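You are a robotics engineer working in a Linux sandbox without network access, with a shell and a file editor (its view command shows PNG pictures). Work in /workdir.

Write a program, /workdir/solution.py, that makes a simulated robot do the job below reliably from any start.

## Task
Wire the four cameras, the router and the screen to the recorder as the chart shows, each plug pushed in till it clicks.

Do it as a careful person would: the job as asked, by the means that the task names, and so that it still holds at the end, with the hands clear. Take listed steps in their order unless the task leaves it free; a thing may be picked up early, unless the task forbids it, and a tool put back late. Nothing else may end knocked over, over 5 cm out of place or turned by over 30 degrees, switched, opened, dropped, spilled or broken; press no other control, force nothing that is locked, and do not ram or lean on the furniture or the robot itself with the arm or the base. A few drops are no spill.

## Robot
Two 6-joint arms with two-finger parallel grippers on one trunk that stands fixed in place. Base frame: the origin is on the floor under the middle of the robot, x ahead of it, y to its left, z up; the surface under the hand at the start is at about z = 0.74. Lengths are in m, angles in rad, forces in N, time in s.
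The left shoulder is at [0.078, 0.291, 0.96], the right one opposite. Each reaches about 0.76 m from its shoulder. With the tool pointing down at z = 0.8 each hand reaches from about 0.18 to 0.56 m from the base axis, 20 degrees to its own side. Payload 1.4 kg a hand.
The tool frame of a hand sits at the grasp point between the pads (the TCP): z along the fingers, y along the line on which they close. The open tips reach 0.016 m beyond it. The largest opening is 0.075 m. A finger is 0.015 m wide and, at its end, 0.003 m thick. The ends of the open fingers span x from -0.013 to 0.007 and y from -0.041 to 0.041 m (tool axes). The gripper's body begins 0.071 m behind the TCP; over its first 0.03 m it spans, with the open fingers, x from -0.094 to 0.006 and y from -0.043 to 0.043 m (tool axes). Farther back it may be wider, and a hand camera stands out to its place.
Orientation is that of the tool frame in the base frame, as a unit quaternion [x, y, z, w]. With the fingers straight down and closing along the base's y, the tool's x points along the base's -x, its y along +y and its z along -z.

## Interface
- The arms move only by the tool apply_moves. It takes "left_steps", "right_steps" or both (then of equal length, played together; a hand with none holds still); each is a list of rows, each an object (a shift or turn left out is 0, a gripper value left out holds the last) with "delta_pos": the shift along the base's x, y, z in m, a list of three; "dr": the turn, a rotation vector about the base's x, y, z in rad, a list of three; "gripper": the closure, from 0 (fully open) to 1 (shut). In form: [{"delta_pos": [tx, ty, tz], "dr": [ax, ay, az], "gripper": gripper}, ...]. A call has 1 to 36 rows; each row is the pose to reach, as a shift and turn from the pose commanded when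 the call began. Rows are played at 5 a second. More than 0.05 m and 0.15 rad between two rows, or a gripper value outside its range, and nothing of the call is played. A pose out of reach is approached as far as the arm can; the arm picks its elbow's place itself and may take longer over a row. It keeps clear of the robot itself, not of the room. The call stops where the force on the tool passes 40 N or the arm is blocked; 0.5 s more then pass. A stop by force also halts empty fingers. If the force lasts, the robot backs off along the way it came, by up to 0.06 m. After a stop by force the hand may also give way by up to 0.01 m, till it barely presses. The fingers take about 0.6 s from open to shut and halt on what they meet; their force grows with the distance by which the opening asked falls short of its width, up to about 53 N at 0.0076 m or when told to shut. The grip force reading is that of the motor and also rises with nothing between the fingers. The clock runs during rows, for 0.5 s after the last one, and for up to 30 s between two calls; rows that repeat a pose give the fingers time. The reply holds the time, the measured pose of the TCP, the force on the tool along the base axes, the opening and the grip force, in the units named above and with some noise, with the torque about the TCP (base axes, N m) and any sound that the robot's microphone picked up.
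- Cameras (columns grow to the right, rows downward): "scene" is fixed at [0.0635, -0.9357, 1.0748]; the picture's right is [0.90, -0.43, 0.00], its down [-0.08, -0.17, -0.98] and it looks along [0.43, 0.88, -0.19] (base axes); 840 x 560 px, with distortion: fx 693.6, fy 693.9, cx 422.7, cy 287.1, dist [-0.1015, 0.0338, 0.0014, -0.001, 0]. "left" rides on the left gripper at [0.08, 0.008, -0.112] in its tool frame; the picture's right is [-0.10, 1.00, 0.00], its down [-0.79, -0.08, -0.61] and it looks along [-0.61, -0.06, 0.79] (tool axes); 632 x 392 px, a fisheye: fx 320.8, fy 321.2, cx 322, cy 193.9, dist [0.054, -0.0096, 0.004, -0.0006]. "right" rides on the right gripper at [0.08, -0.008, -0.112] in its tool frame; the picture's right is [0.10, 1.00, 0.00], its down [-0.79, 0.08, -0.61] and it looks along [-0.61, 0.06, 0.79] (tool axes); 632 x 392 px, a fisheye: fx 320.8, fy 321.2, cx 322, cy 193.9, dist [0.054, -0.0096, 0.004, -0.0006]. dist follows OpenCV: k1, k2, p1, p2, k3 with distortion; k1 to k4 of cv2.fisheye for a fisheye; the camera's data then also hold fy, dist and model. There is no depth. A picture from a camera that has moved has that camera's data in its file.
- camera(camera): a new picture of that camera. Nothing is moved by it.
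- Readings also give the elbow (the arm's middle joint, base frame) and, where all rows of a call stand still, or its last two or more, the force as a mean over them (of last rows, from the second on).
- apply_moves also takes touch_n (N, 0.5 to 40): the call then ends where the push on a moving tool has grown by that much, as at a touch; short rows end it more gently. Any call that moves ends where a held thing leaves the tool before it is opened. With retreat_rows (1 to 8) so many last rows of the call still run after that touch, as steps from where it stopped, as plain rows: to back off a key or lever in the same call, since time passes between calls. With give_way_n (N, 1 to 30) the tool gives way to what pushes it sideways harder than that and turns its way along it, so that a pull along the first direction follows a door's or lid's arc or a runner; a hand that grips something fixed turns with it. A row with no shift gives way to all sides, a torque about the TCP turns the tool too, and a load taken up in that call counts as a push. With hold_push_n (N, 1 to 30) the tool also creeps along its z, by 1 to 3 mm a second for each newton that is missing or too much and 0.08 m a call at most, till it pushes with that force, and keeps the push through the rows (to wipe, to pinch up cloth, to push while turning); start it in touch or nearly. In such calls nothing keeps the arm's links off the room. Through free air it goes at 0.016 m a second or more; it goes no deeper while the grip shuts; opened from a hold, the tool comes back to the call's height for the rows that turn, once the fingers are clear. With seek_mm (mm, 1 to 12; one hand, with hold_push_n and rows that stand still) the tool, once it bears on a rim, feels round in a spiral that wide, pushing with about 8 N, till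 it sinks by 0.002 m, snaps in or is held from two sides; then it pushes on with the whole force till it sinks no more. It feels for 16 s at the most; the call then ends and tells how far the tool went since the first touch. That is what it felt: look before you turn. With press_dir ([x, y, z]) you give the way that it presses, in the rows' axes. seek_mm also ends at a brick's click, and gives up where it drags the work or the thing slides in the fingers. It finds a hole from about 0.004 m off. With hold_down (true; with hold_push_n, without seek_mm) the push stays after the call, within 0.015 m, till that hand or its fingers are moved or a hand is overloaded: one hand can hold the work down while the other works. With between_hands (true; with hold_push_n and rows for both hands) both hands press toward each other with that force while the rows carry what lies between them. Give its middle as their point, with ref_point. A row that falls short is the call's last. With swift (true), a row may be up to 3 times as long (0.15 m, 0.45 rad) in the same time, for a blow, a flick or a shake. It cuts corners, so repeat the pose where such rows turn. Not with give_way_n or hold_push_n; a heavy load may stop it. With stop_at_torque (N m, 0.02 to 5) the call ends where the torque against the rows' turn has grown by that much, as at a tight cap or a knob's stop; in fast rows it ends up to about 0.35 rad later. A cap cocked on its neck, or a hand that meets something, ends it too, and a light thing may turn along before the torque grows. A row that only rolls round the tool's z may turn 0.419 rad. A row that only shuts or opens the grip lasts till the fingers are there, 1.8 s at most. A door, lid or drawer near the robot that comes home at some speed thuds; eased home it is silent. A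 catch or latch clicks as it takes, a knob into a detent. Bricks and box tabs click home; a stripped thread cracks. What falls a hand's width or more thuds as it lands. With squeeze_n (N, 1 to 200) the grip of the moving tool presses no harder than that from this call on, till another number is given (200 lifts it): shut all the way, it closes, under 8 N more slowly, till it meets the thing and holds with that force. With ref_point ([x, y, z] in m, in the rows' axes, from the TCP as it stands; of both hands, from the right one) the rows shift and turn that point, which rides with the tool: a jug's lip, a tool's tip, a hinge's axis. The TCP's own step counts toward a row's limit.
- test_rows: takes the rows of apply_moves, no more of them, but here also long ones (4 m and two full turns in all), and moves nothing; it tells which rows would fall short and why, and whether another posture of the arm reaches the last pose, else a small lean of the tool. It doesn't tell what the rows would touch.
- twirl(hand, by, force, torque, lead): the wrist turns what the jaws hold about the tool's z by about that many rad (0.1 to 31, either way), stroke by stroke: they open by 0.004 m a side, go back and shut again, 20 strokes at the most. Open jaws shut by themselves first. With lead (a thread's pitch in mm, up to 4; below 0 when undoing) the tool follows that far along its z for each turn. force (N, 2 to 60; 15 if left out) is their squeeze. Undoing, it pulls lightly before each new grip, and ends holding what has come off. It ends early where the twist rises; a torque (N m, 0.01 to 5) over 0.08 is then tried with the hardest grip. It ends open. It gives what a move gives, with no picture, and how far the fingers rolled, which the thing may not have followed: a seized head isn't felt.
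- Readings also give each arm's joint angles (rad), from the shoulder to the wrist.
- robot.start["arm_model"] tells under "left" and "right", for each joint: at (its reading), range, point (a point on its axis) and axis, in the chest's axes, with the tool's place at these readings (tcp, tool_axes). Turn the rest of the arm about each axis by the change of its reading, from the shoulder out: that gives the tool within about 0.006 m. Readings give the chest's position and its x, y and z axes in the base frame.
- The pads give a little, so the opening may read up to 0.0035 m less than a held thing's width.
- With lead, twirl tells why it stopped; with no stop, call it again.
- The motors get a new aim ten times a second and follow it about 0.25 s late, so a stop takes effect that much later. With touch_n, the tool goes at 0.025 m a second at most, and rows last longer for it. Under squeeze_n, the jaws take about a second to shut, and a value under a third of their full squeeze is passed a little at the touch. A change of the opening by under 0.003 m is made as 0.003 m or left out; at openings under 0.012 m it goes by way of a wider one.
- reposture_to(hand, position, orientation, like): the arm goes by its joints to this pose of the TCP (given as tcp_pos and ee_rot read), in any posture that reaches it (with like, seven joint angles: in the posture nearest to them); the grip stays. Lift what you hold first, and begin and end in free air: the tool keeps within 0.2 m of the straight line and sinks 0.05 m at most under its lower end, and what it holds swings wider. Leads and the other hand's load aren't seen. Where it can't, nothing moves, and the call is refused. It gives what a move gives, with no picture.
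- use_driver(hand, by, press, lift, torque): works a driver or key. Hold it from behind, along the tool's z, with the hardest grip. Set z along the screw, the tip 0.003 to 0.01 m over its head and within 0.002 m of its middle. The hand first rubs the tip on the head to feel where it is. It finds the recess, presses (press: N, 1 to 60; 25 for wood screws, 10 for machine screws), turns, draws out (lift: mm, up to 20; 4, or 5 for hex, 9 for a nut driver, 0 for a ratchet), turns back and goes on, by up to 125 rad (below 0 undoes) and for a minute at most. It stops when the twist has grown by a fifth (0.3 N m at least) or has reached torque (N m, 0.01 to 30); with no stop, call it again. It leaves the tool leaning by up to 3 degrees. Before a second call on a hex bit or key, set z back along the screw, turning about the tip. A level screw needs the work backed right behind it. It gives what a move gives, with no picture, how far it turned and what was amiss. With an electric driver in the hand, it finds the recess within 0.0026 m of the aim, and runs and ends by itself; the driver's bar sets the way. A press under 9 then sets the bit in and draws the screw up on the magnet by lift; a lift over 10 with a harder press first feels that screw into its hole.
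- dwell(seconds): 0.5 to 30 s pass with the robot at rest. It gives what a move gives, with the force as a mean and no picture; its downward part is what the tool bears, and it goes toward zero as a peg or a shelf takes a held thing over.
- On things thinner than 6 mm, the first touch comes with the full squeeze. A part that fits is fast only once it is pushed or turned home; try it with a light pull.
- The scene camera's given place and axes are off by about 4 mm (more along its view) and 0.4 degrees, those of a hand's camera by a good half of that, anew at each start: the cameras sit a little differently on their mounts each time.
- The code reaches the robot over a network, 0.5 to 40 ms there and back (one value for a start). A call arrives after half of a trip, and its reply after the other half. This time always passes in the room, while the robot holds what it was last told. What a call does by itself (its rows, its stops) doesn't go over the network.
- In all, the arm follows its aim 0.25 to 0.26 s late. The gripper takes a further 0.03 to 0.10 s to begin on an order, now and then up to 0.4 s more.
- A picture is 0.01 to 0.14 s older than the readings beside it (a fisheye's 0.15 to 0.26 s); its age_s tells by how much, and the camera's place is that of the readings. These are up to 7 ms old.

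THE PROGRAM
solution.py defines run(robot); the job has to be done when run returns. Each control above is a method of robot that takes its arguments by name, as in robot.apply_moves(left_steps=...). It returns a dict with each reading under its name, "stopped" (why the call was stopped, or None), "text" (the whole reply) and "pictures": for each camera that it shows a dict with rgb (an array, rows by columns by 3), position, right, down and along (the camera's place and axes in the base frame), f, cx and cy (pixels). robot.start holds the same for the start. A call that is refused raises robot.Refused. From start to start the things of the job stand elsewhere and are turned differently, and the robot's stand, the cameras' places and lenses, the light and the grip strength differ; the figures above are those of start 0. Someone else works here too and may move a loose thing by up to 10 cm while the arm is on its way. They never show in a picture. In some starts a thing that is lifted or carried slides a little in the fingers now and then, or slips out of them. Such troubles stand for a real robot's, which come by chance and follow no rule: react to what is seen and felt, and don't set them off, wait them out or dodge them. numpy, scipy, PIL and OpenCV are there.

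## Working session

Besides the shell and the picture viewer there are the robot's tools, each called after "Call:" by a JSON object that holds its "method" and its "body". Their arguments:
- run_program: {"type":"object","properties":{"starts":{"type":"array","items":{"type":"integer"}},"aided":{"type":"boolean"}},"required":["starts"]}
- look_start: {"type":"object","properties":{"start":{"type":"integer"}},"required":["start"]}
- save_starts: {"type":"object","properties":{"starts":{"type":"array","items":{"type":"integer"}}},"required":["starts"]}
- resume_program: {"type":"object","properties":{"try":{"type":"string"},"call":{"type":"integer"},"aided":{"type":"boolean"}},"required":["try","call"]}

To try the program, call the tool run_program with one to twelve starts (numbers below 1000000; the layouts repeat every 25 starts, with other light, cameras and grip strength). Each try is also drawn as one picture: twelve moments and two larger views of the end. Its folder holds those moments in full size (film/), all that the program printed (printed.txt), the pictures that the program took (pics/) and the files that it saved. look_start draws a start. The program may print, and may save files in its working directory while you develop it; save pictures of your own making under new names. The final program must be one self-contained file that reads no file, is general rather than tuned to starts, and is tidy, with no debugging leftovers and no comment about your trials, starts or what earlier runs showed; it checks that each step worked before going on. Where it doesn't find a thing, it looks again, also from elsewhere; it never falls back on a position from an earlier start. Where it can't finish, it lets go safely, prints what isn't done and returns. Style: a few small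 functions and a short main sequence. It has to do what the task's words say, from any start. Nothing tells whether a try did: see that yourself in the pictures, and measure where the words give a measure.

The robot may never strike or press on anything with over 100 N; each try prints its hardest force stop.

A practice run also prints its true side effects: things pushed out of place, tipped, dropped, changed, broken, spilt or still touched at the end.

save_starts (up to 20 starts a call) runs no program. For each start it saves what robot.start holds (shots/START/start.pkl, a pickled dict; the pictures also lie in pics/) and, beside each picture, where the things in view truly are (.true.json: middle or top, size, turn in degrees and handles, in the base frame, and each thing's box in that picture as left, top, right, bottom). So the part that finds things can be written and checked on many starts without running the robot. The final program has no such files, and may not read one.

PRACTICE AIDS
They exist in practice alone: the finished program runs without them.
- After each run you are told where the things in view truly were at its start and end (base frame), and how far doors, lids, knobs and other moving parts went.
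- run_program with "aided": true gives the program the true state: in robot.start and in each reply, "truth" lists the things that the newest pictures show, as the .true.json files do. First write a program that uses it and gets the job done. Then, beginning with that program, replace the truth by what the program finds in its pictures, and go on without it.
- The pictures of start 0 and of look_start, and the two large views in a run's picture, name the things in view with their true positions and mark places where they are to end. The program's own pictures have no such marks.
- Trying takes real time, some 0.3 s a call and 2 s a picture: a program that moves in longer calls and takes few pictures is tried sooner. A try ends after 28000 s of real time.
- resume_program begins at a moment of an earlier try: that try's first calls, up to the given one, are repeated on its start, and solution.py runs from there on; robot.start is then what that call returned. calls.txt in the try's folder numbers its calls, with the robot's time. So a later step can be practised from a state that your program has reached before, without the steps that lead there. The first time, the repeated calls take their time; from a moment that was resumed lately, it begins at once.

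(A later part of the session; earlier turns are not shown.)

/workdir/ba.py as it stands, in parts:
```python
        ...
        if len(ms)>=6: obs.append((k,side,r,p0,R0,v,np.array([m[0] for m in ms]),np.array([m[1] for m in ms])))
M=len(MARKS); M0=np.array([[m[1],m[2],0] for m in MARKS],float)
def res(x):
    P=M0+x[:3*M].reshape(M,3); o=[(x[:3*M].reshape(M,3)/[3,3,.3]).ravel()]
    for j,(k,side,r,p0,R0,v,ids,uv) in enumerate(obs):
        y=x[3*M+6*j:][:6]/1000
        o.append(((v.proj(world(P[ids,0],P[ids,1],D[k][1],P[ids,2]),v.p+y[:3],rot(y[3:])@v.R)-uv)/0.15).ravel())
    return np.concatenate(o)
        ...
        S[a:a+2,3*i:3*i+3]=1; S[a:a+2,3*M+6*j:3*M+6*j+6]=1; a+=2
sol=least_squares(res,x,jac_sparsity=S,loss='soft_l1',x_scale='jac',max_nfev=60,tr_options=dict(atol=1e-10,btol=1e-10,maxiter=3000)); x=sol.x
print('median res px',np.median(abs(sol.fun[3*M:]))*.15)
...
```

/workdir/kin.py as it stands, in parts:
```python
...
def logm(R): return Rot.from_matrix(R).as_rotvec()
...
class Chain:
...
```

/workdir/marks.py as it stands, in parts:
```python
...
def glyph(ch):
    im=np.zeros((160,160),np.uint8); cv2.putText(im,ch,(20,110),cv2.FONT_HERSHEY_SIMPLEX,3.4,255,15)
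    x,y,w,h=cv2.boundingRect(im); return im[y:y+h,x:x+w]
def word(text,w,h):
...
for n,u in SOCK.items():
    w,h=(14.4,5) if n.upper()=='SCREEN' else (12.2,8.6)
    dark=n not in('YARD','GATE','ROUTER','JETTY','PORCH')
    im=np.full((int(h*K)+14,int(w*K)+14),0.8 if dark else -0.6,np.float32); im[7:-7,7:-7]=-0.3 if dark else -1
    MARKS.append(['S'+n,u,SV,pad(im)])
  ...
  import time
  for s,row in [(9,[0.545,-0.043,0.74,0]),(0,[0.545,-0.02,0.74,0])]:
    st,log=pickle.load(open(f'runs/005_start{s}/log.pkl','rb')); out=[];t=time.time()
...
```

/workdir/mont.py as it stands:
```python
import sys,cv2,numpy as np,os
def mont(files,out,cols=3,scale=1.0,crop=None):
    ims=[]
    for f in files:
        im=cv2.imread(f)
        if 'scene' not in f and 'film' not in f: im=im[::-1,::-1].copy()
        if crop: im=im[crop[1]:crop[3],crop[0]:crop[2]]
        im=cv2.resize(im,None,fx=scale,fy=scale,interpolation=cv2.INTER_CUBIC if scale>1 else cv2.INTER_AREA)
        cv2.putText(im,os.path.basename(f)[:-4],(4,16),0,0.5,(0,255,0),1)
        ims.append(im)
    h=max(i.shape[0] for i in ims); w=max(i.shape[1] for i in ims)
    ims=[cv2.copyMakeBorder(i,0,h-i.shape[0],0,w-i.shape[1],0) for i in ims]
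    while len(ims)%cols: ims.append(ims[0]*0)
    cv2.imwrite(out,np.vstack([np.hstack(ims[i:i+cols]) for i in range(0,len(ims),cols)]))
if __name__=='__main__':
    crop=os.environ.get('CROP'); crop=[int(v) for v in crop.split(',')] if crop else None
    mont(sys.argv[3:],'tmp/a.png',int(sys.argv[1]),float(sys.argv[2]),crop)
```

View /workdir/tmp/mosaic.png

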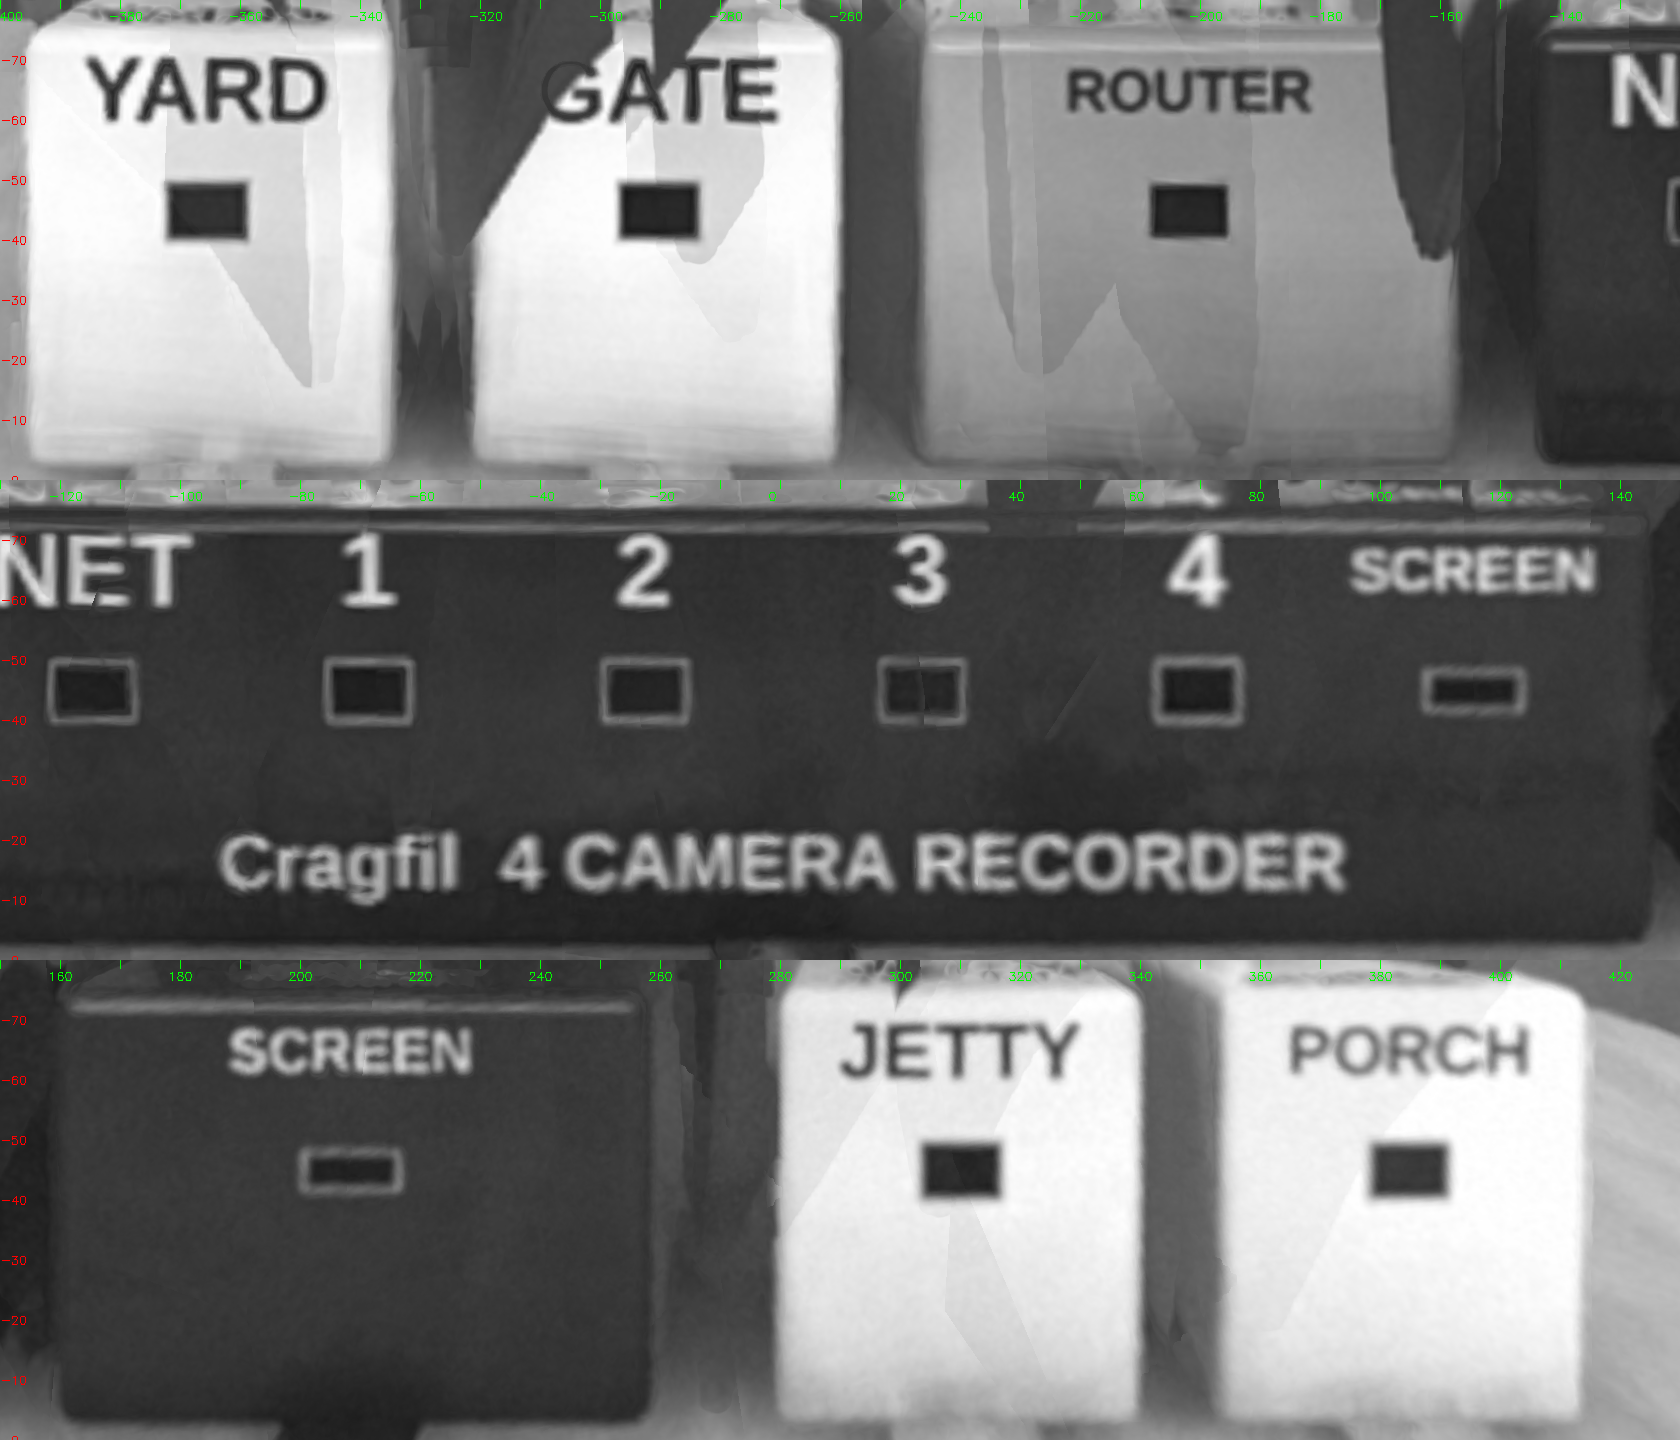

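```bash
cd /workdir; python3 - <<'EOF'
import re
s=open('marks.py').read()
s=re.sub(r"SOCK=.*","SOCK={'YARD':-365.5,'GATE':-290.4,'ROUTER':-202.1,'NET':-115,'1':-69,'2':-23,'3':23,'4':69,'SCREEN':115,'screen':207.7,'JETTY':309.3,'PORCH':384}",s,1)
s=re.sub(r"LAB=.*","LAB=[('YARD',-365.5,65,40,10.6,-1),('GATE',-290.4,65,40,10.6,-1),('ROUTER',-202.1,65,40,7,-1),('NET',-115,65,33,11.6,1),('1',-69,65,8.5,11.6,1),('2',-23,65,8.5,11.6,1),('3',23,65,8.7,11.6,1),('4',69,65,9.3,11.6,1),('SCREEN',115,65,40,7,1),('SCREEN',207.7,65,40,7,1),('JETTY',309.3,65,40,9,-1),('PORCH',384,65,40,8,-1),('CAMERA',-9,16.2,54.5,8.7,1),('RECORDER',58,16.2,71,8.7,1),('4',-43.5,16.2,7,8.7,1),('Cragfil',-75,14,37,10.5,1)]",s,1)
s=s.replace("(14.4,5) if n.upper()=='SCREEN' else (12.2,8.6)","(15.2,5.8) if n.upper()=='SCREEN' else (13,9.3)")
s=s.replace("    x,y,w,h=cv2.boundingRect(im); return","    if ch=='1': cv2.line(im,(38,110),(76,110),255,13)\n    x,y,w,h=cv2.boundingRect(im); return")
s=s.replace("0.8 if dark else -0.6","0.8 if dark else -0.3").replace("[0.545,-0.02,0.74,0]","[0.545,-0.04,0.74,0]")
open('marks.py','w').write(s)
EOF
python3 marks.py >/dev/null; sed -i 's/max_nfev=60/max_nfev=200,ftol=1e-12,xtol=1e-12/; s/\[3,3,.3\]/[3,3,.03]/' ba.py; python3 ba.py
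cat > kinfit.py <<'EOF'
from marks import *
obs=pickle.load(open('tmp/ba.pkl','rb'))
D=[pickle.load(open(f'tmp/loc{s}.pkl','rb')) for s in (9,0)]
for k in (0,1):
  st,row,_=D[k]
  O=[o for o in obs if o[0]==k and len(o[6])>=9]
  C={s:Chain(st,s) for s in('left','right')}
  for name,use in [('offsets',[1,0,0,0]),('offsets+mount',[1,1,0,0]),('+grav',[1,1,1,0]),('+scale',[1,1,1,1])]:
    def res(x,show=False):
        o=[]
        for _,side,r,p0,R0,v,ids,uv in O:
            y=x[3+24*(side=='left'):][:24]
            q=np.array(r[side+'_joint angles'])[J]
            p,R,Jm=C[side].fk(q,True)
            cp=R.T@(p0-p); cR=R.T@R0
            com=p+R@[-0.044,0,-0.12]; tau=-(Jm[2]+np.cross(Jm[3:].T,com-p)[:,2])
            p,R=C[side].fk(q+y[:6]+use[2]*y[12:18]*tau+use[3]*y[18:24]*(q-C[side].at))
            pp=p+R@(cp+y[6:9]*use[1]); RR=R@rot(y[9:12]*use[1])@cR
            Z=rot([0,0,x[2]]); r0=np.array(row[:3])
            o.append(np.r_[(Z@(v.p-r0)+r0+[x[0],x[1],0]-pp)*1000,logm(Z@v.R@RR.T)*57.3*3])
        o=np.array(o)
        if show: return o
        return np.r_[o.ravel(),x[3:]/np.tile([.05]*6+[.002]*3+[.004]*3+[.1]*6+[.02]*6,2)*0.5]
    x=least_squares(res,np.zeros(51),x_scale=0.01).x
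    print(k,name,'rms mm/deg',res(x,True).std(0)/[1,1,1,3,3,3],'row',x[:3]*1000)
    for y in x[3:].reshape(2,24): print('   ',*(y.reshape(4,6)*1000).round(1)[:sum(use)])
EOF
python3 kinfit.py
```

```text
median res px 0.036949720410518694
LYARD [-365.57   65.05    0.01]; LGATE [-290.03   65.11    0.01]; LROUTER [-201.8    64.98    0.03]; LNET [-114.79   65.23    0.  ]; L1 [-68.87  65.13   0.01]; L2 [-23.48  65.15   0.02]; L3 [22.64 64.74  0.03]; L4 [69.09 64.77  0.04]; LSCREEN [114.38  65.12   0.  ]; LSCREEN [207.32  65.     0.01]; LJETTY [309.11  65.02   0.01]; LPORCH [383.95  65.06   0.  ]; LCAMERA [-8.96 16.22  0.68]; LRECORDER [57.86 16.11  0.71]; L4 [-43.32  15.92   0.72]; SYARD [-364.92   44.96   -0.01]; SGATE [-289.89   44.98   -0.01]; SROUTER [-201.9    44.96   -0.03]; SNET [-114.95   45.     -0.05]; S1 [-69.04  45.02  -0.04]; S2 [-23.06  45.02  -0.05]; S3 [22.88 45.01 -0.05]; S4 [68.84 45.02 -0.03]; SSCREEN [114.85  45.    -0.04]; Sscreen [207.66  45.02  -0.04]; SJETTY [309.37  45.    -0.  ]; SPORCH [384.14  45.01  -0.01]
0 offsets rms mm/deg [1.2  1.19 1.39 0.57 0.23 0.17] row [ 15.43 -10.19 -19.55]
    [-14.1  -4.8  34.3 -66.6  18.2 -73. ]
    [ 14.1  -8.9  18.8 -81.1 -11.   24.6]
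0 offsets+mount rms mm/deg [0.94 0.89 1.38 0.45 0.29 0.16] row [ 13.64  -8.4  -16.53]
    [-11.1  -2.5  22.3 -44.3  18.3 -70.3] [  1.8   0.3   1.4  -2.  -14.5  -1. ]
    [ 11.6  -2.9   9.7 -60.  -20.4  28.2] [  1.3   0.8  -0.1  -2.4 -22.4  -0.4]
0 +grav rms mm/deg [0.56 0.68 0.95 0.44 0.23 0.16] row [ 12.97  -8.36 -16.56]
    [-10.8 -44.2   4.5 -42.5  21.6 -69.6] [  3.    0.9   3.9  -6.1 -10.2  -1. ] [  0.   77.   80.4  70.5 -78.7  -0.1]
    [ 12.2 -29.7 -13.3 -62.6 -16.1  28.4] [  1.6   0.4   0.1   0.6 -15.9  -0.4] [  0.   50.7 112.9 -44.6 -87.3  -0. ]
0 +scale rms mm/deg [0.56 0.65 0.9  0.44 0.23 0.17] row [ 13.4   -9.29 -18.11]
    [-12.  -59.2  26.6 -49.2  22.  -72.2] [ 3.6  0.7  2.5 -7.1 -1.  -0.8] [  0.  127.6   6.8 241.4 -35.   -0.1] [ -1.3 -12.8  -0.5  13.1  16.7  -6.6]
    [ 13.8 -60.5  -4.8 -65.9 -18.   25.6] [ 3.   1.1  0.  -2.1 -8.2 -0.7] [ -0.  149.9  56.3  -7.9 -24.7  -0. ] [ -4.5 -22.8   2.1   1.7  14.5  -9.4]
1 offsets rms mm/deg [1.17 1.31 1.3  0.45 0.23 0.16] row [  5.56 -14.4  -26.26]
    [-25.8  -7.2  25.9 -11.5   8.8 -28.3]
    [ 11.3  -2.8  13.7 -55.1 -23.2  66.1]
1 offsets+mount rms mm/deg [0.9  0.92 1.31 0.35 0.26 0.16] row [  5.81 -14.67 -27.85]
    [-24.8  -4.2  15.3  12.   10.5 -23. ] [ -0.1  -0.5   2.2  -4.4 -17.3  -0. ]
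    [ 18.1  -2.9   6.6 -38.3 -22.1  71.6] [-1.2  2.4  2.7  2.6 -9.4 -1.8]
1 +grav rms mm/deg [0.61 0.75 1.   0.34 0.23 0.16] row [  5.05 -14.22 -27.12]
    [-23.5 -38.2  -5.4  10.8  14.1 -22.1] [  0.7  -0.    3.9  -8.  -13.1  -0.2] [ -0.   63.2  91.5  78.4 -35.2  -0. ]
    [ 19.5 -29.8   5.9 -38.6 -17.5  73.3] [-0.8  2.6  3.8  4.8 -5.3 -1.8] [-0.  48.3 22.3 15.1 24.   0. ]
1 +scale rms mm/deg [0.6  0.72 0.99 0.34 0.23 0.16] row [  5.02 -13.72 -26.02]
    [-22.5 -33.8  -3.9   3.7  13.6 -25.3] [ 1.4 -0.2  2.7 -7.6 -4.7 -0.2] [  0.   51.4  86.7 113.  -43.   -0. ] [-1.6  2.6  0.4  3.9 12.7 -7.9]
    [ 20.  -15.9   6.2 -40.9 -18.2  73.3] [-1.3  3.   2.1  2.5 -1.5 -2.1] [  0.    4.6  33.4  61.1 -10.1   0. ] [-0.7 14.1  5.3 10.6  4.1 -3.9]<stdin>:3: DeprecationWarning: 'count' is passed as positional argument
<stdin>:4: DeprecationWarning: 'count' is passed as positional argument
```

```bash
cd /workdir; sed -i "s/M0=np.array(\[\[m\[1\],m\[2\],0\]/M0=np.array([[m[1],m[2],0.3*(m[0][0]=='L')]/" ba.py; python3 ba.py; cat > plot.py <<'EOF'
import numpy as np,cv2
def panel(series,title='',W=420,H=260,line=False):
    im=np.full((H,W,3),255,np.uint8); X=np.concatenate([s[0] for s in series]);Y=np.concatenate([s[1] for s in series])
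    x0,x1,y0,y1=X.min(),X.max()+1e-9,Y.min(),Y.max()+1e-9
    for (x,y),c in zip(series,[(255,0,0),(0,0,255),(0,160,0),(0,140,255),(200,0,200),(0,0,0)]):
        P=np.c_[10+(np.array(x)-x0)/(x1-x0)*(W-20),H-15-(np.array(y)-y0)/(y1-y0)*(H-40)].astype(np.int32)
        for p in P: cv2.circle(im,tuple(map(int,p)),2,c,-1)
        if line: cv2.polylines(im,[P],False,c)
    cv2.putText(im,f'{title} x[{x0:.3g},{x1:.3g}] y[{y0:.3g},{y1:.3g}]',(4,14),0,0.42,(0,0,0)); cv2.rectangle(im,(0,0),(W-1,H-1),(0,0,0))
    return im
def save(ps,cols,f='/workdir/tmp/a.png'):
    ps=list(ps)
    while len(ps)%cols: ps.append(ps[0]*0)
    cv2.imwrite(f,np.vstack([np.hstack(ps[i:i+cols]) for i in range(0,len(ps),cols)]))
EOF
cat > kin2.py <<'EOF'
from marks import *
from plot import *
obs=pickle.load(open('tmp/ba.pkl','rb'))
D=[pickle.load(open(f'tmp/loc{s}.pkl','rb')) for s in (9,0)]
ser=[]
for k in (0,1):
 st,row,_=D[k]
 for side in ('right','left'):
    O=[o for o in obs if o[0]==k and len(o[6])>=9 and o[1]==side]
    C=Chain(st,side)
    def res(y,show=False):
        o=[];ex=[]
        for _,_,r,p0,R0,v,ids,uv in O:
            q=np.array(r[side+'_joint angles'])[J]
            p,R,Jm=C.fk(q,True)
            cp=R.T@(p0-p); cR=R.T@R0
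            com=p+R@[-0.044,0,-0.12]; tau=-(Jm[2]+np.cross(Jm[3:].T,com-p)[:,2])
            p,R=C.fk(q+y[:6])
            pp=p+R@(cp+y[6:9])+y[12:15]; RR=R@rot(y[9:12])@cR
            o.append(np.r_[(v.p-pp)*1000,logm(v.R@RR.T)*57.3*3])
            w=logm(v.R@RR.T); ex.append((q,tau,np.linalg.solve(Jm,np.r_[v.p-pp+np.cross(w,p-pp),w])))
        if show: return np.array(o),np.array(ex)
        return np.r_[np.ravel(o),y/([.05]*6+[.002]*3+[.003]*3+[.01]*3)*1]
    y=least_squares(res,np.zeros(15),x_scale=0.01).x; o,ex=res(y,True); ser.append(ex)
    print(k,side,y*1000,o.std(0))
save([panel([(e[:,1,j] if j in(1,2,3,4) else e[:,0,j],e[:,2,j]*1000) for e in ser],f'j{j+1}') for j in range(6)],3)
EOF
python3 kin2.py
```

```text
median res px 0.03635592893184025
LYARD [-365.6    65.05    0.31]; LGATE [-290.07   65.11    0.3 ]; LROUTER [-201.83   64.98    0.32]; LNET [-114.81   65.23    0.3 ]; L1 [-68.88  65.13   0.31]; L2 [-23.49  65.15   0.32]; L3 [22.64 64.74  0.32]; L4 [69.1  64.77  0.33]; LSCREEN [114.4   65.12   0.3 ]; LSCREEN [207.35  65.     0.3 ]; LJETTY [309.15  65.02   0.31]; LPORCH [384.    65.06   0.3 ]; LCAMERA [-8.96 16.2   0.33]; LRECORDER [57.86 16.09  0.34]; L4 [-43.33  15.91   0.35]; SYARD [-364.95   44.97   -0.  ]; SGATE [-289.92   44.99   -0.01]; SROUTER [-201.93   44.96   -0.02]; SNET [-114.96   45.     -0.04]; S1 [-69.05  45.02  -0.02]; S2 [-23.07  45.02  -0.03]; S3 [22.88 45.01 -0.03]; S4 [68.85 45.02 -0.02]; SSCREEN [114.86  45.01  -0.02]; Sscreen [207.68  45.03  -0.03]; SJETTY [309.4  45.   -0. ]; SPORCH [384.17  45.02  -0.01]
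0 right [  4.29   6.11  22.48 -48.22  13.83 -70.57   1.76   0.06   1.18  -1.26  -6.25  -0.34  -8.08   0.56   5.62] [0.89 1.09 1.13 1.1  0.71 0.46]
0 left [ -5.41   3.9   12.43 -69.06 -20.21  28.34   0.75   1.68  -1.42  -1.8   -8.52  -0.53 -18.12  -0.89   4.81] [0.74 0.66 0.86 0.6  0.73 0.46]
1 right [  2.82   3.56  15.4    7.43   6.24 -22.33  -0.74  -0.31   0.85  -2.52  -7.53   0.     2.63   0.58   4.05] [0.81 0.97 1.08 0.75 0.57 0.43]
1 left [ -9.53   4.59   4.69 -39.27 -25.88  74.21  -2.33   1.53  -0.11   0.43  -1.43  -0.74 -13.53   2.17   2.11] [0.82 0.99 1.09 0.5  0.72 0.48]
```

View /workdir/tmp/a.png

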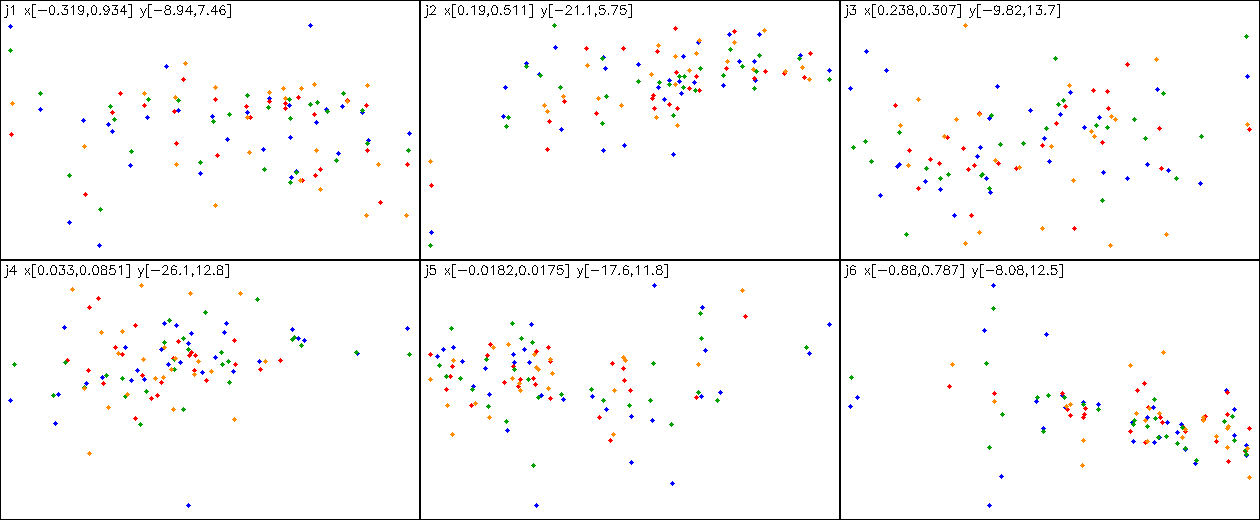

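```bash
cd /workdir; CROP=60,150,580,392 python3 mont.py 5 0.72 $(for s in $(seq 0 24); do echo shots/$s/pics/000_right.png; done)
```

```text
(no output)
```

View /workdir/tmp/a.png

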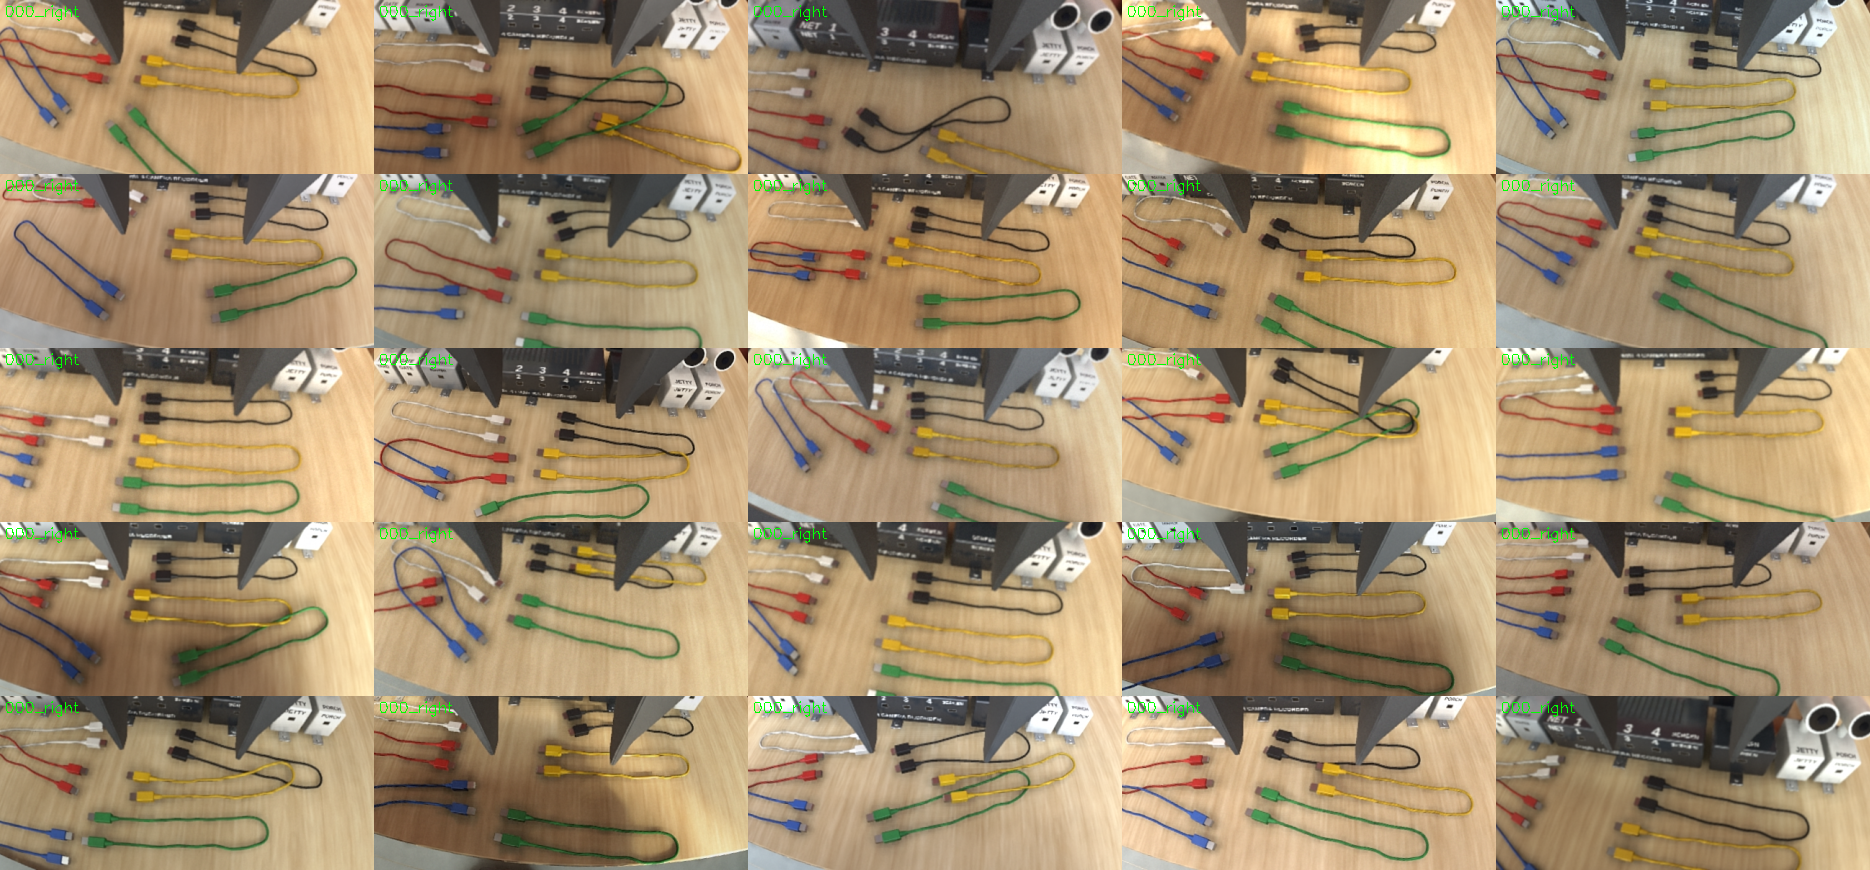

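```bash
cd /workdir; mkdir -p src; cat > src/10_geometry.py <<'EOF'
"""Wire four cameras, a router and a screen to a recorder.

Everything is planned in the bench frame: its origin lies on the table under the middle of the
recorder's front, x points into the devices, y to the left and z up.  Each arm learns where it
truly is in that frame from the labels and sockets that its hand camera sees.
"""
from dataclasses import dataclass
from functools import cached_property, lru_cache
from itertools import combinations, product

import cv2
import numpy as np
from scipy.spatial.transform import Rotation

# The chart: the colour of each lead, its socket on the recorder and the device that it serves.
CHART = {"white": ("NET", "ROUTER"), "black": ("SCREEN", "MONITOR"), "blue": ("1", "GATE"),
         "red": ("4", "JETTY"), "yellow": ("2", "YARD"), "green": ("3", "PORCH")}

# The row of devices: y of each socket, all at one height in the plane x = 0.
SOCKET_Y = {"YARD": .3650, "GATE": .2899, "ROUTER": .2019, "NET": .1150, "1": .0690, "2": .0230,
            "3": -.0229, "4": -.0689, "SCREEN": -.1149, "MONITOR": -.2077, "JETTY": -.3094, "PORCH": -.3842}
SOCKET_Z = .045


# ---------------------------------------------------------------- geometry

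def turn(vector):
    return cv2.Rodrigues(np.asarray(vector, float))[0]


def turn_vector(matrix):
    return Rotation.from_matrix(matrix).as_rotvec()


def unit(v):
    return v / (np.linalg.norm(v, axis=-1, keepdims=True) + 1e-12)


def wrap(angle):
    return (angle + np.pi) % (2 * np.pi) - np.pi


class Pose:
    """A rigid placement: position p and rotation matrix R."""

    def __init__(self, p=(0, 0, 0), R=np.eye(3)):
        self.p, self.R = np.array(p, float), R

    def __mul__(self, other):
        return Pose(self.p + self.R @ other.p, self.R @ other.R)

    def __call__(self, points):
        return np.asarray(points) @ self.R.T + self.p

    def inverse(self):
        return Pose(-self.p @ self.R, self.R.T)

    def shifted(self, x=0., y=0., z=0.):
        return Pose(self.p + (x, y, z), self.R)

    def nudged(self, step):
        """This pose after a shift and a turn (six numbers) in its own axes."""
        return self * Pose(step[:3], turn(step[3:]))

    def step_to(self, other):
        between = self.inverse() * other
        return np.r_[between.p, turn_vector(between.R)]

    @property
    def heading(self):
        return np.arctan2(self.R[1, 0], self.R[0, 0])


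def level(p, yaw=0.):
    return Pose(p, turn([0, 0, yaw]))


def tool_pose(p, yaw, tilt):
    """The fingers point down, then swing forward by tilt; forward is the direction yaw."""
    return Pose(p, turn([0, 0, yaw]) @ turn([0, np.pi - tilt, 0]))


def tool_yaw(tool):
    return np.arctan2(-tool.R[0, 1], tool.R[1, 1])


def slopes(function, x, h=1e-5):
    """The value of a vector function and its Jacobian."""
    value = function(x)
    return value, np.stack([(function(x + h * e) - value) / h for e in np.eye(len(x))], axis=1)


def robust_fit(misfit, x, information, rounds=6):
    """Minimise misfit (in standard deviations) with a Gaussian prior about zero; outliers fade."""
    for k in range(rounds):
        e, J = slopes(misfit, x)
        scale = max(2., 1.5 * np.median(abs(e))) if k < rounds - 2 else 2.
        w = 1 / (1 + (e / scale) ** 2)
        known = J.T @ (J * w[:, None]) + information
        x = x - np.linalg.solve(known, J.T @ (w * e) + information @ x)
    return x, np.linalg.inv(known)


def peak_offset(a, b, c):
    return (a - c) / (2 * (a - 2 * b + c) - 1e-9)


EOF
cat > src/20_view.py <<'EOF'
# ---------------------------------------------------------------- pictures

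def finger_corners(side, opening):
    """Corners of a hull round one finger (side is 1 or -1), in the tool frame."""
    hull = np.array([(.006, 0, .016), (.006, .003, .016), (-.003, 0, .016), (-.003, .003, .016),
                     (.005, 0, -.071), (.003, .025, -.056), (-.09, 0, -.071), (-.09, .025, -.071)])
    return (hull + (0, opening / 2, 0)) * (1, side, 1)


class View:
    """A picture of a hand camera with its lens and its place in the bench frame."""

    def __init__(self, picture, pose, mount, opening):
        self.rgb = picture["rgb"]
        self.focal = np.array([picture["f"], picture["fy"]])
        self.centre = np.array([picture["cx"], picture["cy"]])
        self.lens = np.array(picture["dist"], float)
        self.pose, self.mount, self.opening = pose, mount, opening
        self.marks = 0

    @property
    def tool(self):
        return self.pose * self.mount.inverse()

    def pixels(self, points, pose=None):
        pose = pose or self.pose
        v = (np.asarray(points) - pose.p) @ pose.R
        r = np.hypot(v[..., 0], v[..., 1]) + 1e-12
        a = np.arctan2(r, v[..., 2])
        bent = a * np.polyval(np.r_[self.lens[::-1], 1], a * a)
        return v[..., :2] * (bent / r)[..., None] * self.focal + self.centre

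    def rays(self, pixels):
        v = (np.asarray(pixels) - self.centre) / self.focal
        a = bent = np.linalg.norm(v, axis=-1, keepdims=True) + 1e-12
        for _ in range(4):
            a = bent / np.polyval(np.r_[self.lens[::-1], 1], a * a)
        return np.concatenate([v / bent * np.sin(a), np.cos(a)], axis=-1) @ self.pose.R.T

    def at_height(self, pixels, z):
        rays = self.rays(pixels)
        return self.pose.p + rays * (z - self.pose.p[2]) / np.minimum(rays[..., 2:], -1e-3)

    def inside(self, pixels):
        return np.all((pixels >= 0) & (pixels <= np.array(self.rgb.shape[1::-1]) - 1), axis=-1)

    @cached_property
    def grey(self):
        return cv2.cvtColor(self.rgb, cv2.COLOR_RGB2GRAY).astype(np.float32)

    @cached_property
    def smooth(self):
        return cv2.GaussianBlur(self.rgb.astype(np.float32), (0, 0), .7)

    @cached_property
    def clear(self):
        """1 where the camera looks past its own gripper, else 0."""
        mask = np.ones(self.rgb.shape[:2], np.uint8)
        body = [(x, y, z) for x in (-.094, -.04, .006) for y in np.linspace(-.046, .046, 5) for z in (-.069, -.11)]
        for part in (finger_corners(1, self.opening), finger_corners(-1, self.opening), body):
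            cv2.fillConvexPoly(mask, cv2.convexHull(self.pixels(part, self.mount).round().astype(np.int32)), 0)
        return cv2.erode(mask, np.ones((7, 7), np.uint8)).astype(np.float32)


def sample(image, pixels):
    """The image's values at these pixels; zero outside it."""
    where = np.asarray(pixels, np.float32)
    values = cv2.remap(image, where.reshape(len(where), -1, 2), None, cv2.INTER_LINEAR)
    return values.reshape(where.shape[:-1] + image.shape[2:])


# ---------------------------------------------------------------- the fronts of the devices

# Print on the fronts: text, y and z of its middle, width and height (mm); light ink 1, dark ink -1.
PRINT = [("YARD", 365.6, 65.05, 40, 10.6, -1), ("GATE", 290.1, 65.1, 40, 10.6, -1),
         ("ROUTER", 201.8, 65, 40, 7, -1), ("NET", 114.8, 65.2, 33, 11.6, 1), ("1", 68.9, 65.1, 8.5, 11.6, 1),
         ("2", 23.5, 65.15, 8.5, 11.6, 1), ("3", -22.6, 64.75, 8.7, 11.6, 1), ("4", -69.1, 64.75, 9.3, 11.6, 1),
         ("SCREEN", -114.4, 65.1, 40, 7, 1), ("SCREEN", -207.35, 65, 40, 7, 1),
         ("JETTY", -309.15, 65, 40, 9, -1), ("PORCH", -384, 65.05, 40, 8, -1), ("4", 43.3, 15.9, 7, 8.7, 1),
         ("CAMERA", 9, 16.2, 54.5, 8.7, 1), ("RECORDER", -57.9, 16.1, 71, 8.7, 1)]
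# The typeface: blank before, width of and blank after each letter, in thousandths of its size.
LETTERS = dict(A=(25, 672, 25), C=(41, 651, 30), D=(67, 613, 42), E=(67, 561, 39), G=(41, 681, 56),
               H=(67, 588, 67), J=(15, 475, 66), M=(67, 699, 67), N=(67, 588, 67), O=(41, 695, 42),
               P=(67, 566, 34), R=(67, 635, 20), S=(29, 599, 39), T=(11, 589, 11), U=(60, 601, 61),
               Y=(17, 633, 17))
DOTS = 8  # dots per millimetre in the drawings of the marks


def draw_letter(letter):
    sheet = np.zeros((160, 160), np.uint8)
    cv2.putText(sheet, letter, (20, 110), cv2.FONT_HERSHEY_SIMPLEX, 3.4, 255, 15)
    if letter == "1":
        cv2.line(sheet, (38, 110), (76, 110), 255, 13)
    x, y, w, h = cv2.boundingRect(sheet)
    return sheet[y:y + h, x:x + w] / 255


def draw_word(text, width, height):
    ends = np.cumsum([LETTERS.get(letter, (40, 476, 40)) for letter in text]).reshape(-1, 3)[:, :2]
    ends = ((ends - ends.min()) / np.ptp(ends) * width * DOTS).round().astype(int)
    sheet = np.zeros((int(height * DOTS), ends.max()))
    for letter, (a, b) in zip(text, ends):
        sheet[:, a:b] = cv2.resize(draw_letter(letter), (b - a, len(sheet)), interpolation=cv2.INTER_AREA)
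    return sheet


def draw_socket(name):
    width, height = (15.2, 5.8) if name in CHART["black"] else (13, 9.3)
    rim, hole = (-.3, -1) if name in ("YARD", "GATE", "ROUTER", "JETTY", "PORCH") else (.8, -.3)
    return np.pad(np.full((int(height * DOTS), int(width * DOTS)), float(hole)), 7, constant_values=rim)


def with_margin(sheet):
    spare = [int(np.ceil(n / DOTS / 2 + 2)) * 2 * DOTS - n for n in sheet.shape]
    return np.pad(sheet, [(n // 2, n - n // 2) for n in spare]).astype(np.float32)


@lru_cache(None)
def front_marks():
    """Every label and socket, as its place in the bench frame and a drawing of it."""
    words = [((.0003, y / 1000, z / 1000), ink * draw_word(text, w, h)) for text, y, z, w, h, ink in PRINT]
    sockets = [((0, y, SOCKET_Z), draw_socket(name)) for name, y in SOCKET_Y.items()]
    return [(np.array(place), with_margin(sheet)) for place, sheet in words + sockets]


def match_mark(view, place, drawing, reach, grain):
    """Where on the front plane the view shows this mark, within reach (mm across and up), or None."""
    half = np.array(drawing.shape) / DOTS / 2000
    probe = view.pixels(place + [(0, 0, 0), (0, .001, 0), (0, 0, .001)])
    blur = np.linalg.norm(np.linalg.inv((probe[1:] - probe[0]).T), axis=1)
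    if reach[0] < 20:
        area = [(0, a * half[1], b * half[0]) for a in np.linspace(-1, 1, 7) for b in (-1, 1)]
        if blur.max() > 2.6 or sample(view.clear, view.pixels(place + area)).min() < .5:
            return None
    blur = np.minimum(blur, 2) * DOTS * .9
    wanted = cv2.GaussianBlur(drawing, (0, 0), sigmaX=blur[0], sigmaY=blur[1], borderType=cv2.BORDER_REPLICATE)
    wanted = cv2.resize(wanted, None, fx=1 / DOTS / grain, fy=1 / DOTS / grain, interpolation=cv2.INTER_AREA)
    spare = (np.array(reach) / grain).astype(int)
    y, z = np.meshgrid(*[((n - 1) / 2 - np.arange(n)) * grain / 1000 for n in wanted.shape[::-1] + 2 * spare])
    seen = sample(view.grey, view.pixels(place + np.dstack([0 * y, y, z])))
    score = cv2.matchTemplate(seen, wanted, cv2.TM_CCOEFF_NORMED)
    _, best, _, (i, j) = cv2.minMaxLoc(score)
    if best < .65 or not (0 < i < 2 * spare[0] and 0 < j < 2 * spare[1]):
        return None
    at = np.array([i + peak_offset(*score[j, i - 1:i + 2]), j + peak_offset(*score[j - 1:j + 2, i])])
    return place + np.r_[0, (spare - at) * grain / 1000]


def match_marks(view, reach, grain):
    """Marks that the view shows and that agree with one another: their places and their pixels."""
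    pairs = [(place, match_mark(view, place, drawing, reach, grain)) for place, drawing in front_marks()]
    pairs = np.array([pair for pair in pairs if pair[1] is not None]).reshape(-1, 2, 3)
    if reach[0] > 5:
        a, b = (pairs[..., 1] + 1j * pairs[..., 2]).T
        agreed = np.zeros(len(a), bool)
        for i, j in combinations(range(len(a)), 2):
            stretch = (b[i] - b[j]) / (a[i] - a[j])
            near = abs(b[i] + stretch * (a - a[i]) - b) < .005
            if abs(stretch - 1) < .2 and near.sum() > agreed.sum():
                agreed = near
        pairs = pairs[agreed]
    return pairs[:, 0], view.pixels(pairs[:, 1])


EOF
cat > src/30_model.py <<'EOF'
# ---------------------------------------------------------------- where an arm truly is

JOINTS = [0, 1, 3, 4, 5, 6]  # the readings that belong to moving joints


class ArmModel:
    """Kinematics of one arm and a running estimate of how the true arm departs from its readings."""

    OFFSET, BENCH, MOUNT, SAG, PLAY = slice(0, 6), slice(6, 12), slice(12, 18), 18, slice(19, 25)
    PLAY_SPREAD = np.array([.003, .002, .003, .004, .004, .004])

    def __init__(self, start, side):
        model, picture = start["arm_model"][side], start["pictures"][side]
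        chest = np.array(start["chest position"])
        self.rest = np.array(model["at"])[JOINTS]
        self.limits = np.array(model["range"])[JOINTS].T
        self.points = np.array(model["point"])[JOINTS] + chest
        self.axes = unit(np.array(model["axis"])[JOINTS])
        self.rest_tool = Pose(chest + model["tcp"], turn(turn_vector(np.array(model["tool_axes"]).T)))
        camera = np.array([picture[axis] for axis in ("right", "down", "along")]).T
        self.q = np.array(start[side + "_joint angles"])[JOINTS]
        self.given_mount = self.read_tool(self.q).inverse() * Pose(picture["position"], turn(turn_vector(camera)))
        self.state = np.zeros(25)
        self.state[self.OFFSET] = 0, .004, .012, 0, 0, 0
        self.state[self.BENCH] = .5, -.05, .74, 0, 0, 0
        self.state[self.SAG] = .04
        spread = np.r_[.008, .008, .012, .06, .03, .06, .1, .15, .006, .003, .003, .04,
                       [.0015] * 3, [.003] * 3, .02, self.PLAY_SPREAD]
        self.doubt = np.diag(spread ** 2)

    def links(self, q):
        """How each link has moved from rest at these joint angles."""
        moved, result = Pose(), []
        for point, axis, angle in zip(self.points, self.axes, q - self.rest):
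            R = turn(axis * angle)
            moved = moved * Pose(point - R @ point, R)
            result.append(moved)
        return result

    def read_tool(self, q):
        """The tool in the base frame, as the robot itself reckons it."""
        return self.links(q)[-1] * self.rest_tool

    def bench(self, state=None):
        return Pose().nudged((self.state if state is None else state)[self.BENCH])

    def mount(self, state=None):
        return self.given_mount.nudged((self.state if state is None else state)[self.MOUNT])

    def true_angles(self, q, state):
        angles = q + state[self.OFFSET] + state[self.PLAY]
        angles[1] += state[self.SAG] * (.26 * np.sin(q[1]) + .25 * np.sin(q[1] + q[2]) - .35)
        return angles

    def tool(self, q, state=None):
        """The true tool in the bench frame."""
        state = self.state if state is None else state
        return self.bench(state).inverse() * self.read_tool(self.true_angles(q, state))

    def camera(self, state=None):
        return self.tool(self.q, state) * self.mount(state)

    def solve(self, tool, q=None):
        """Joint readings that put the true tool at this pose, or None."""
        goal = self.bench() * tool
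        if q is None:
            out = goal.p - self.points[0]
            bearing = np.arctan2(out[1], out[0])
            q = np.array([bearing, .7, 1.5, .5, 1.57, wrap(bearing - tool_yaw(goal))])
            q[[0, 5]] *= self.axes[0, 2]
        for _ in range(25):
            links = self.links(self.true_angles(q, self.state))
            now = links[-1] * self.rest_tool
            miss = np.r_[goal.p - now.p, cv2.Rodrigues(goal.R @ now.R.T)[0].ravel()]
            if abs(miss).max() < 3e-5:
                return q
            axes = np.array([link.R @ axis for link, axis in zip(links, self.axes)])
            arms = now.p - np.array([link(point) for link, point in zip(links, self.points)])
            J = np.vstack([np.cross(axes, arms).T, axes.T])
            step = np.linalg.solve(J.T @ J + 1e-6 * np.eye(6), J.T @ miss)
            q = q + step * min(1, .4 / abs(step).max())
        return None

    def leeway(self, q):
        """How far (rad) these angles are from the nearest joint limit and from a straight elbow."""
        if q is None:
            return -1.
        return min((q - self.limits[0]).min(), (self.limits[1] - q).min(), q[2] - .45)

    def moved_to(self, q):
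        """Take new readings; what was known of a joint's play fades as the joint turns."""
        keep = np.ones(25)
        keep[self.PLAY] = .97 * np.exp(-abs(q - self.q) / .1)
        self.q, self.state = q, self.state * keep
        self.doubt = self.doubt * np.outer(keep, keep)
        self.doubt[self.PLAY, self.PLAY] += np.diag(self.PLAY_SPREAD ** 2 * (1 - keep[self.PLAY] ** 2))

    def learn(self, view, first=None):
        """Place the view by the marks in it and improve the estimate; first holds rough matches, if any."""
        expected = self.camera()
        _, H = slopes(lambda state: expected.step_to(self.camera(state)), self.state)
        spread = H @ self.doubt @ H.T
        prior, step = np.linalg.inv(spread), np.zeros(6)
        stages = [(None, None, 2.)] * (first is not None) + [((10, 10), .5, .5), ((2, 2), .25, .15)]
        for reach, grain, noise in stages:
            places, pixels = match_marks(view, reach, grain) if reach else first
            if len(places) < 2:
                view.pose = expected
                return
            step, left = robust_fit(lambda s: (view.pixels(places, expected.nudged(s)) - pixels).ravel() / noise,
                                    step, prior, 6 if reach else 12)
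            view.pose = expected.nudged(step)
        view.marks = int((np.linalg.norm(view.pixels(places) - pixels, axis=1) < .7).sum())
        if view.marks < 2 or (view.marks < 6 and step @ prior @ step > 40):
            view.pose, view.marks = expected, 0
            return
        gain = self.doubt @ H.T @ prior
        self.doubt = self.doubt - gain @ (spread - left) @ gain.T
        for _ in range(3):
            self.state = self.state + gain @ (step - expected.step_to(self.camera()))
        view.mount = self.mount()

    def find_bench(self, view):
        """Search the whole view for the row of devices; tell whether it was found."""
        saved = self.state.copy(), self.doubt.copy()
        trials = []
        for distance in np.arange(.40, .63, .03):
            self.state[self.BENCH.start] = distance
            view.pose = self.camera()
            trials.append((match_marks(view, (220, 50), 1), distance))
        first, self.state[self.BENCH.start] = max(trials, key=lambda trial: len(trial[0][0]))
        self.learn(view, first)
        if view.marks < 8:
            self.state, self.doubt = saved
        return view.marks >= 8


EOF
cat > build.sh <<'EOF'
cat /workdir/src/*.py > /workdir/core.py
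EOF
sh build.sh; cat > t1.py <<'EOF'
from core import *
import pickle,time
np.set_printoptions(precision=2,suppress=True,linewidth=200)
allv={}
for s in (9,0):
    st,log=pickle.load(open(f'runs/005_start{s}/log.pkl','rb')); M={}; vs=[]; inn=[]
    t=time.time()
    for n,(side,r,c) in enumerate(log):
        new=side not in M
        if new: M[side]=ArmModel(st,side)
        m=M[side]; m.moved_to(np.array(r[side+'_joint angles'])[JOINTS])
        v=View(c['pictures'][side],m.camera(),m.mount(),r[side+'_width']); t0=m.tool(m.q)
        if new: t1=time.time(); print(m.find_bench(v),v.marks,time.time()-t1)
        else: m.learn(v)
        t1=m.tool(m.q); vs.append(v); inn.append(np.r_[(t1.p-t0.p)*1000,np.degrees(turn_vector(t1.R@t0.R.T))])
    print([v.marks for v in vs]); print('median innov',np.median(abs(np.array(inn)),0),'90%',np.percentile(abs(np.array(inn)),90,0),time.time()-t)
    for m in M.values(): print((m.state*1000).round(1))
    allv[s]=vs
    for v in vs: v.__dict__.pop('grey',0); v.__dict__.pop('clear',0)
pickle.dump(allv,open('tmp/views.pkl','wb'))
ims=[]
for i in (29,30,31,61,62,63):
    v=allv[9][i]; im=v.rgb[:,:,::-1].copy(); cs,_=cv2.findContours((v.clear<.5).astype(np.uint8),cv2.RETR_LIST,cv2.CHAIN_APPROX_NONE); cv2.drawContours(im,cs,-1,(0,255,0)); ims.append(im[::-1,::-1][:270])
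cv2.imwrite('tmp/a.png',np.vstack([np.hstack(ims[:3]),np.hstack(ims[3:])]))
EOF
python3 t1.py
```

```text
True 18 1.3759407997131348
True 13 1.3409740924835205
[18, 21, 21, 19, 18, 18, 20, 15, 13, 12, 11, 12, 14, 13, 15, 16, 15, 9, 9, 7, 10, 12, 18, 15, 11, 8, 9, 15, 14, 2, 2, 2, 13, 12, 18, 16, 19, 19, 21, 15, 15, 14, 13, 17, 15, 13, 13, 15, 8, 7, 7, 4, 3, 14, 15, 15, 15, 13, 14, 16, 8, 0, 0, 0]
median innov [0.48 0.9  0.37 0.1  0.08 0.09] 90% [1.54 2.12 1.05 0.38 0.28 0.38] 5.833929061889648
[ -4.6   5.4  14.5 -32.    6.9 -70.2 553.4 -45.7 734.2   3.7  13.1  -7.6   0.9  -2.1   0.4   0.5   1.4   0.3  31.2   5.   -0.1  -0.5  -0.5  -2.2  -0.7]
[  1.    0.9   9.7 -61.  -25.3  34.  559.4 -47.9 734.8  -4.4   8.6  -7.8   1.   -0.6  -0.6  -3.8   1.5   0.4  30.3   0.    0.1  -0.    0.   -0.2   0. ]
True 17 1.3249645233154297
True 14 1.297147274017334
[17, 21, 19, 19, 17, 17, 18, 15, 12, 12, 7, 14, 15, 14, 15, 15, 15, 7, 9, 7, 9, 12, 13, 13, 10, 8, 7, 12, 13, 2, 2, 2, 14, 12, 17, 16, 18, 18, 20, 13, 14, 12, 12, 16, 14, 13, 13, 12, 6, 6, 7, 0, 3, 15, 14, 13, 14, 11, 14, 14, 7, 0, 0, 0]
median innov [0.62 0.75 0.55 0.08 0.09 0.09] 90% [1.43 1.83 1.38 0.26 0.26 0.27] 5.551490306854248
[ -2.5   1.2  10.9  17.7   0.6 -22.  542.3 -41.7 737.4   3.5   9.9  -4.3   0.3   1.3   1.3  -2.2   2.8   1.9  24.2   2.2   0.7  -0.3  -1.9  -1.4   0.1]
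[  2.8  -1.3   5.2 -32.6 -26.5  77.1 554.3 -48.9 739.1  -1.6   3.3 -12.5   1.8   1.3   2.9   3.   -0.4  -1.7  37.6   0.    0.2  -0.   -0.    0.7   0. ]
```

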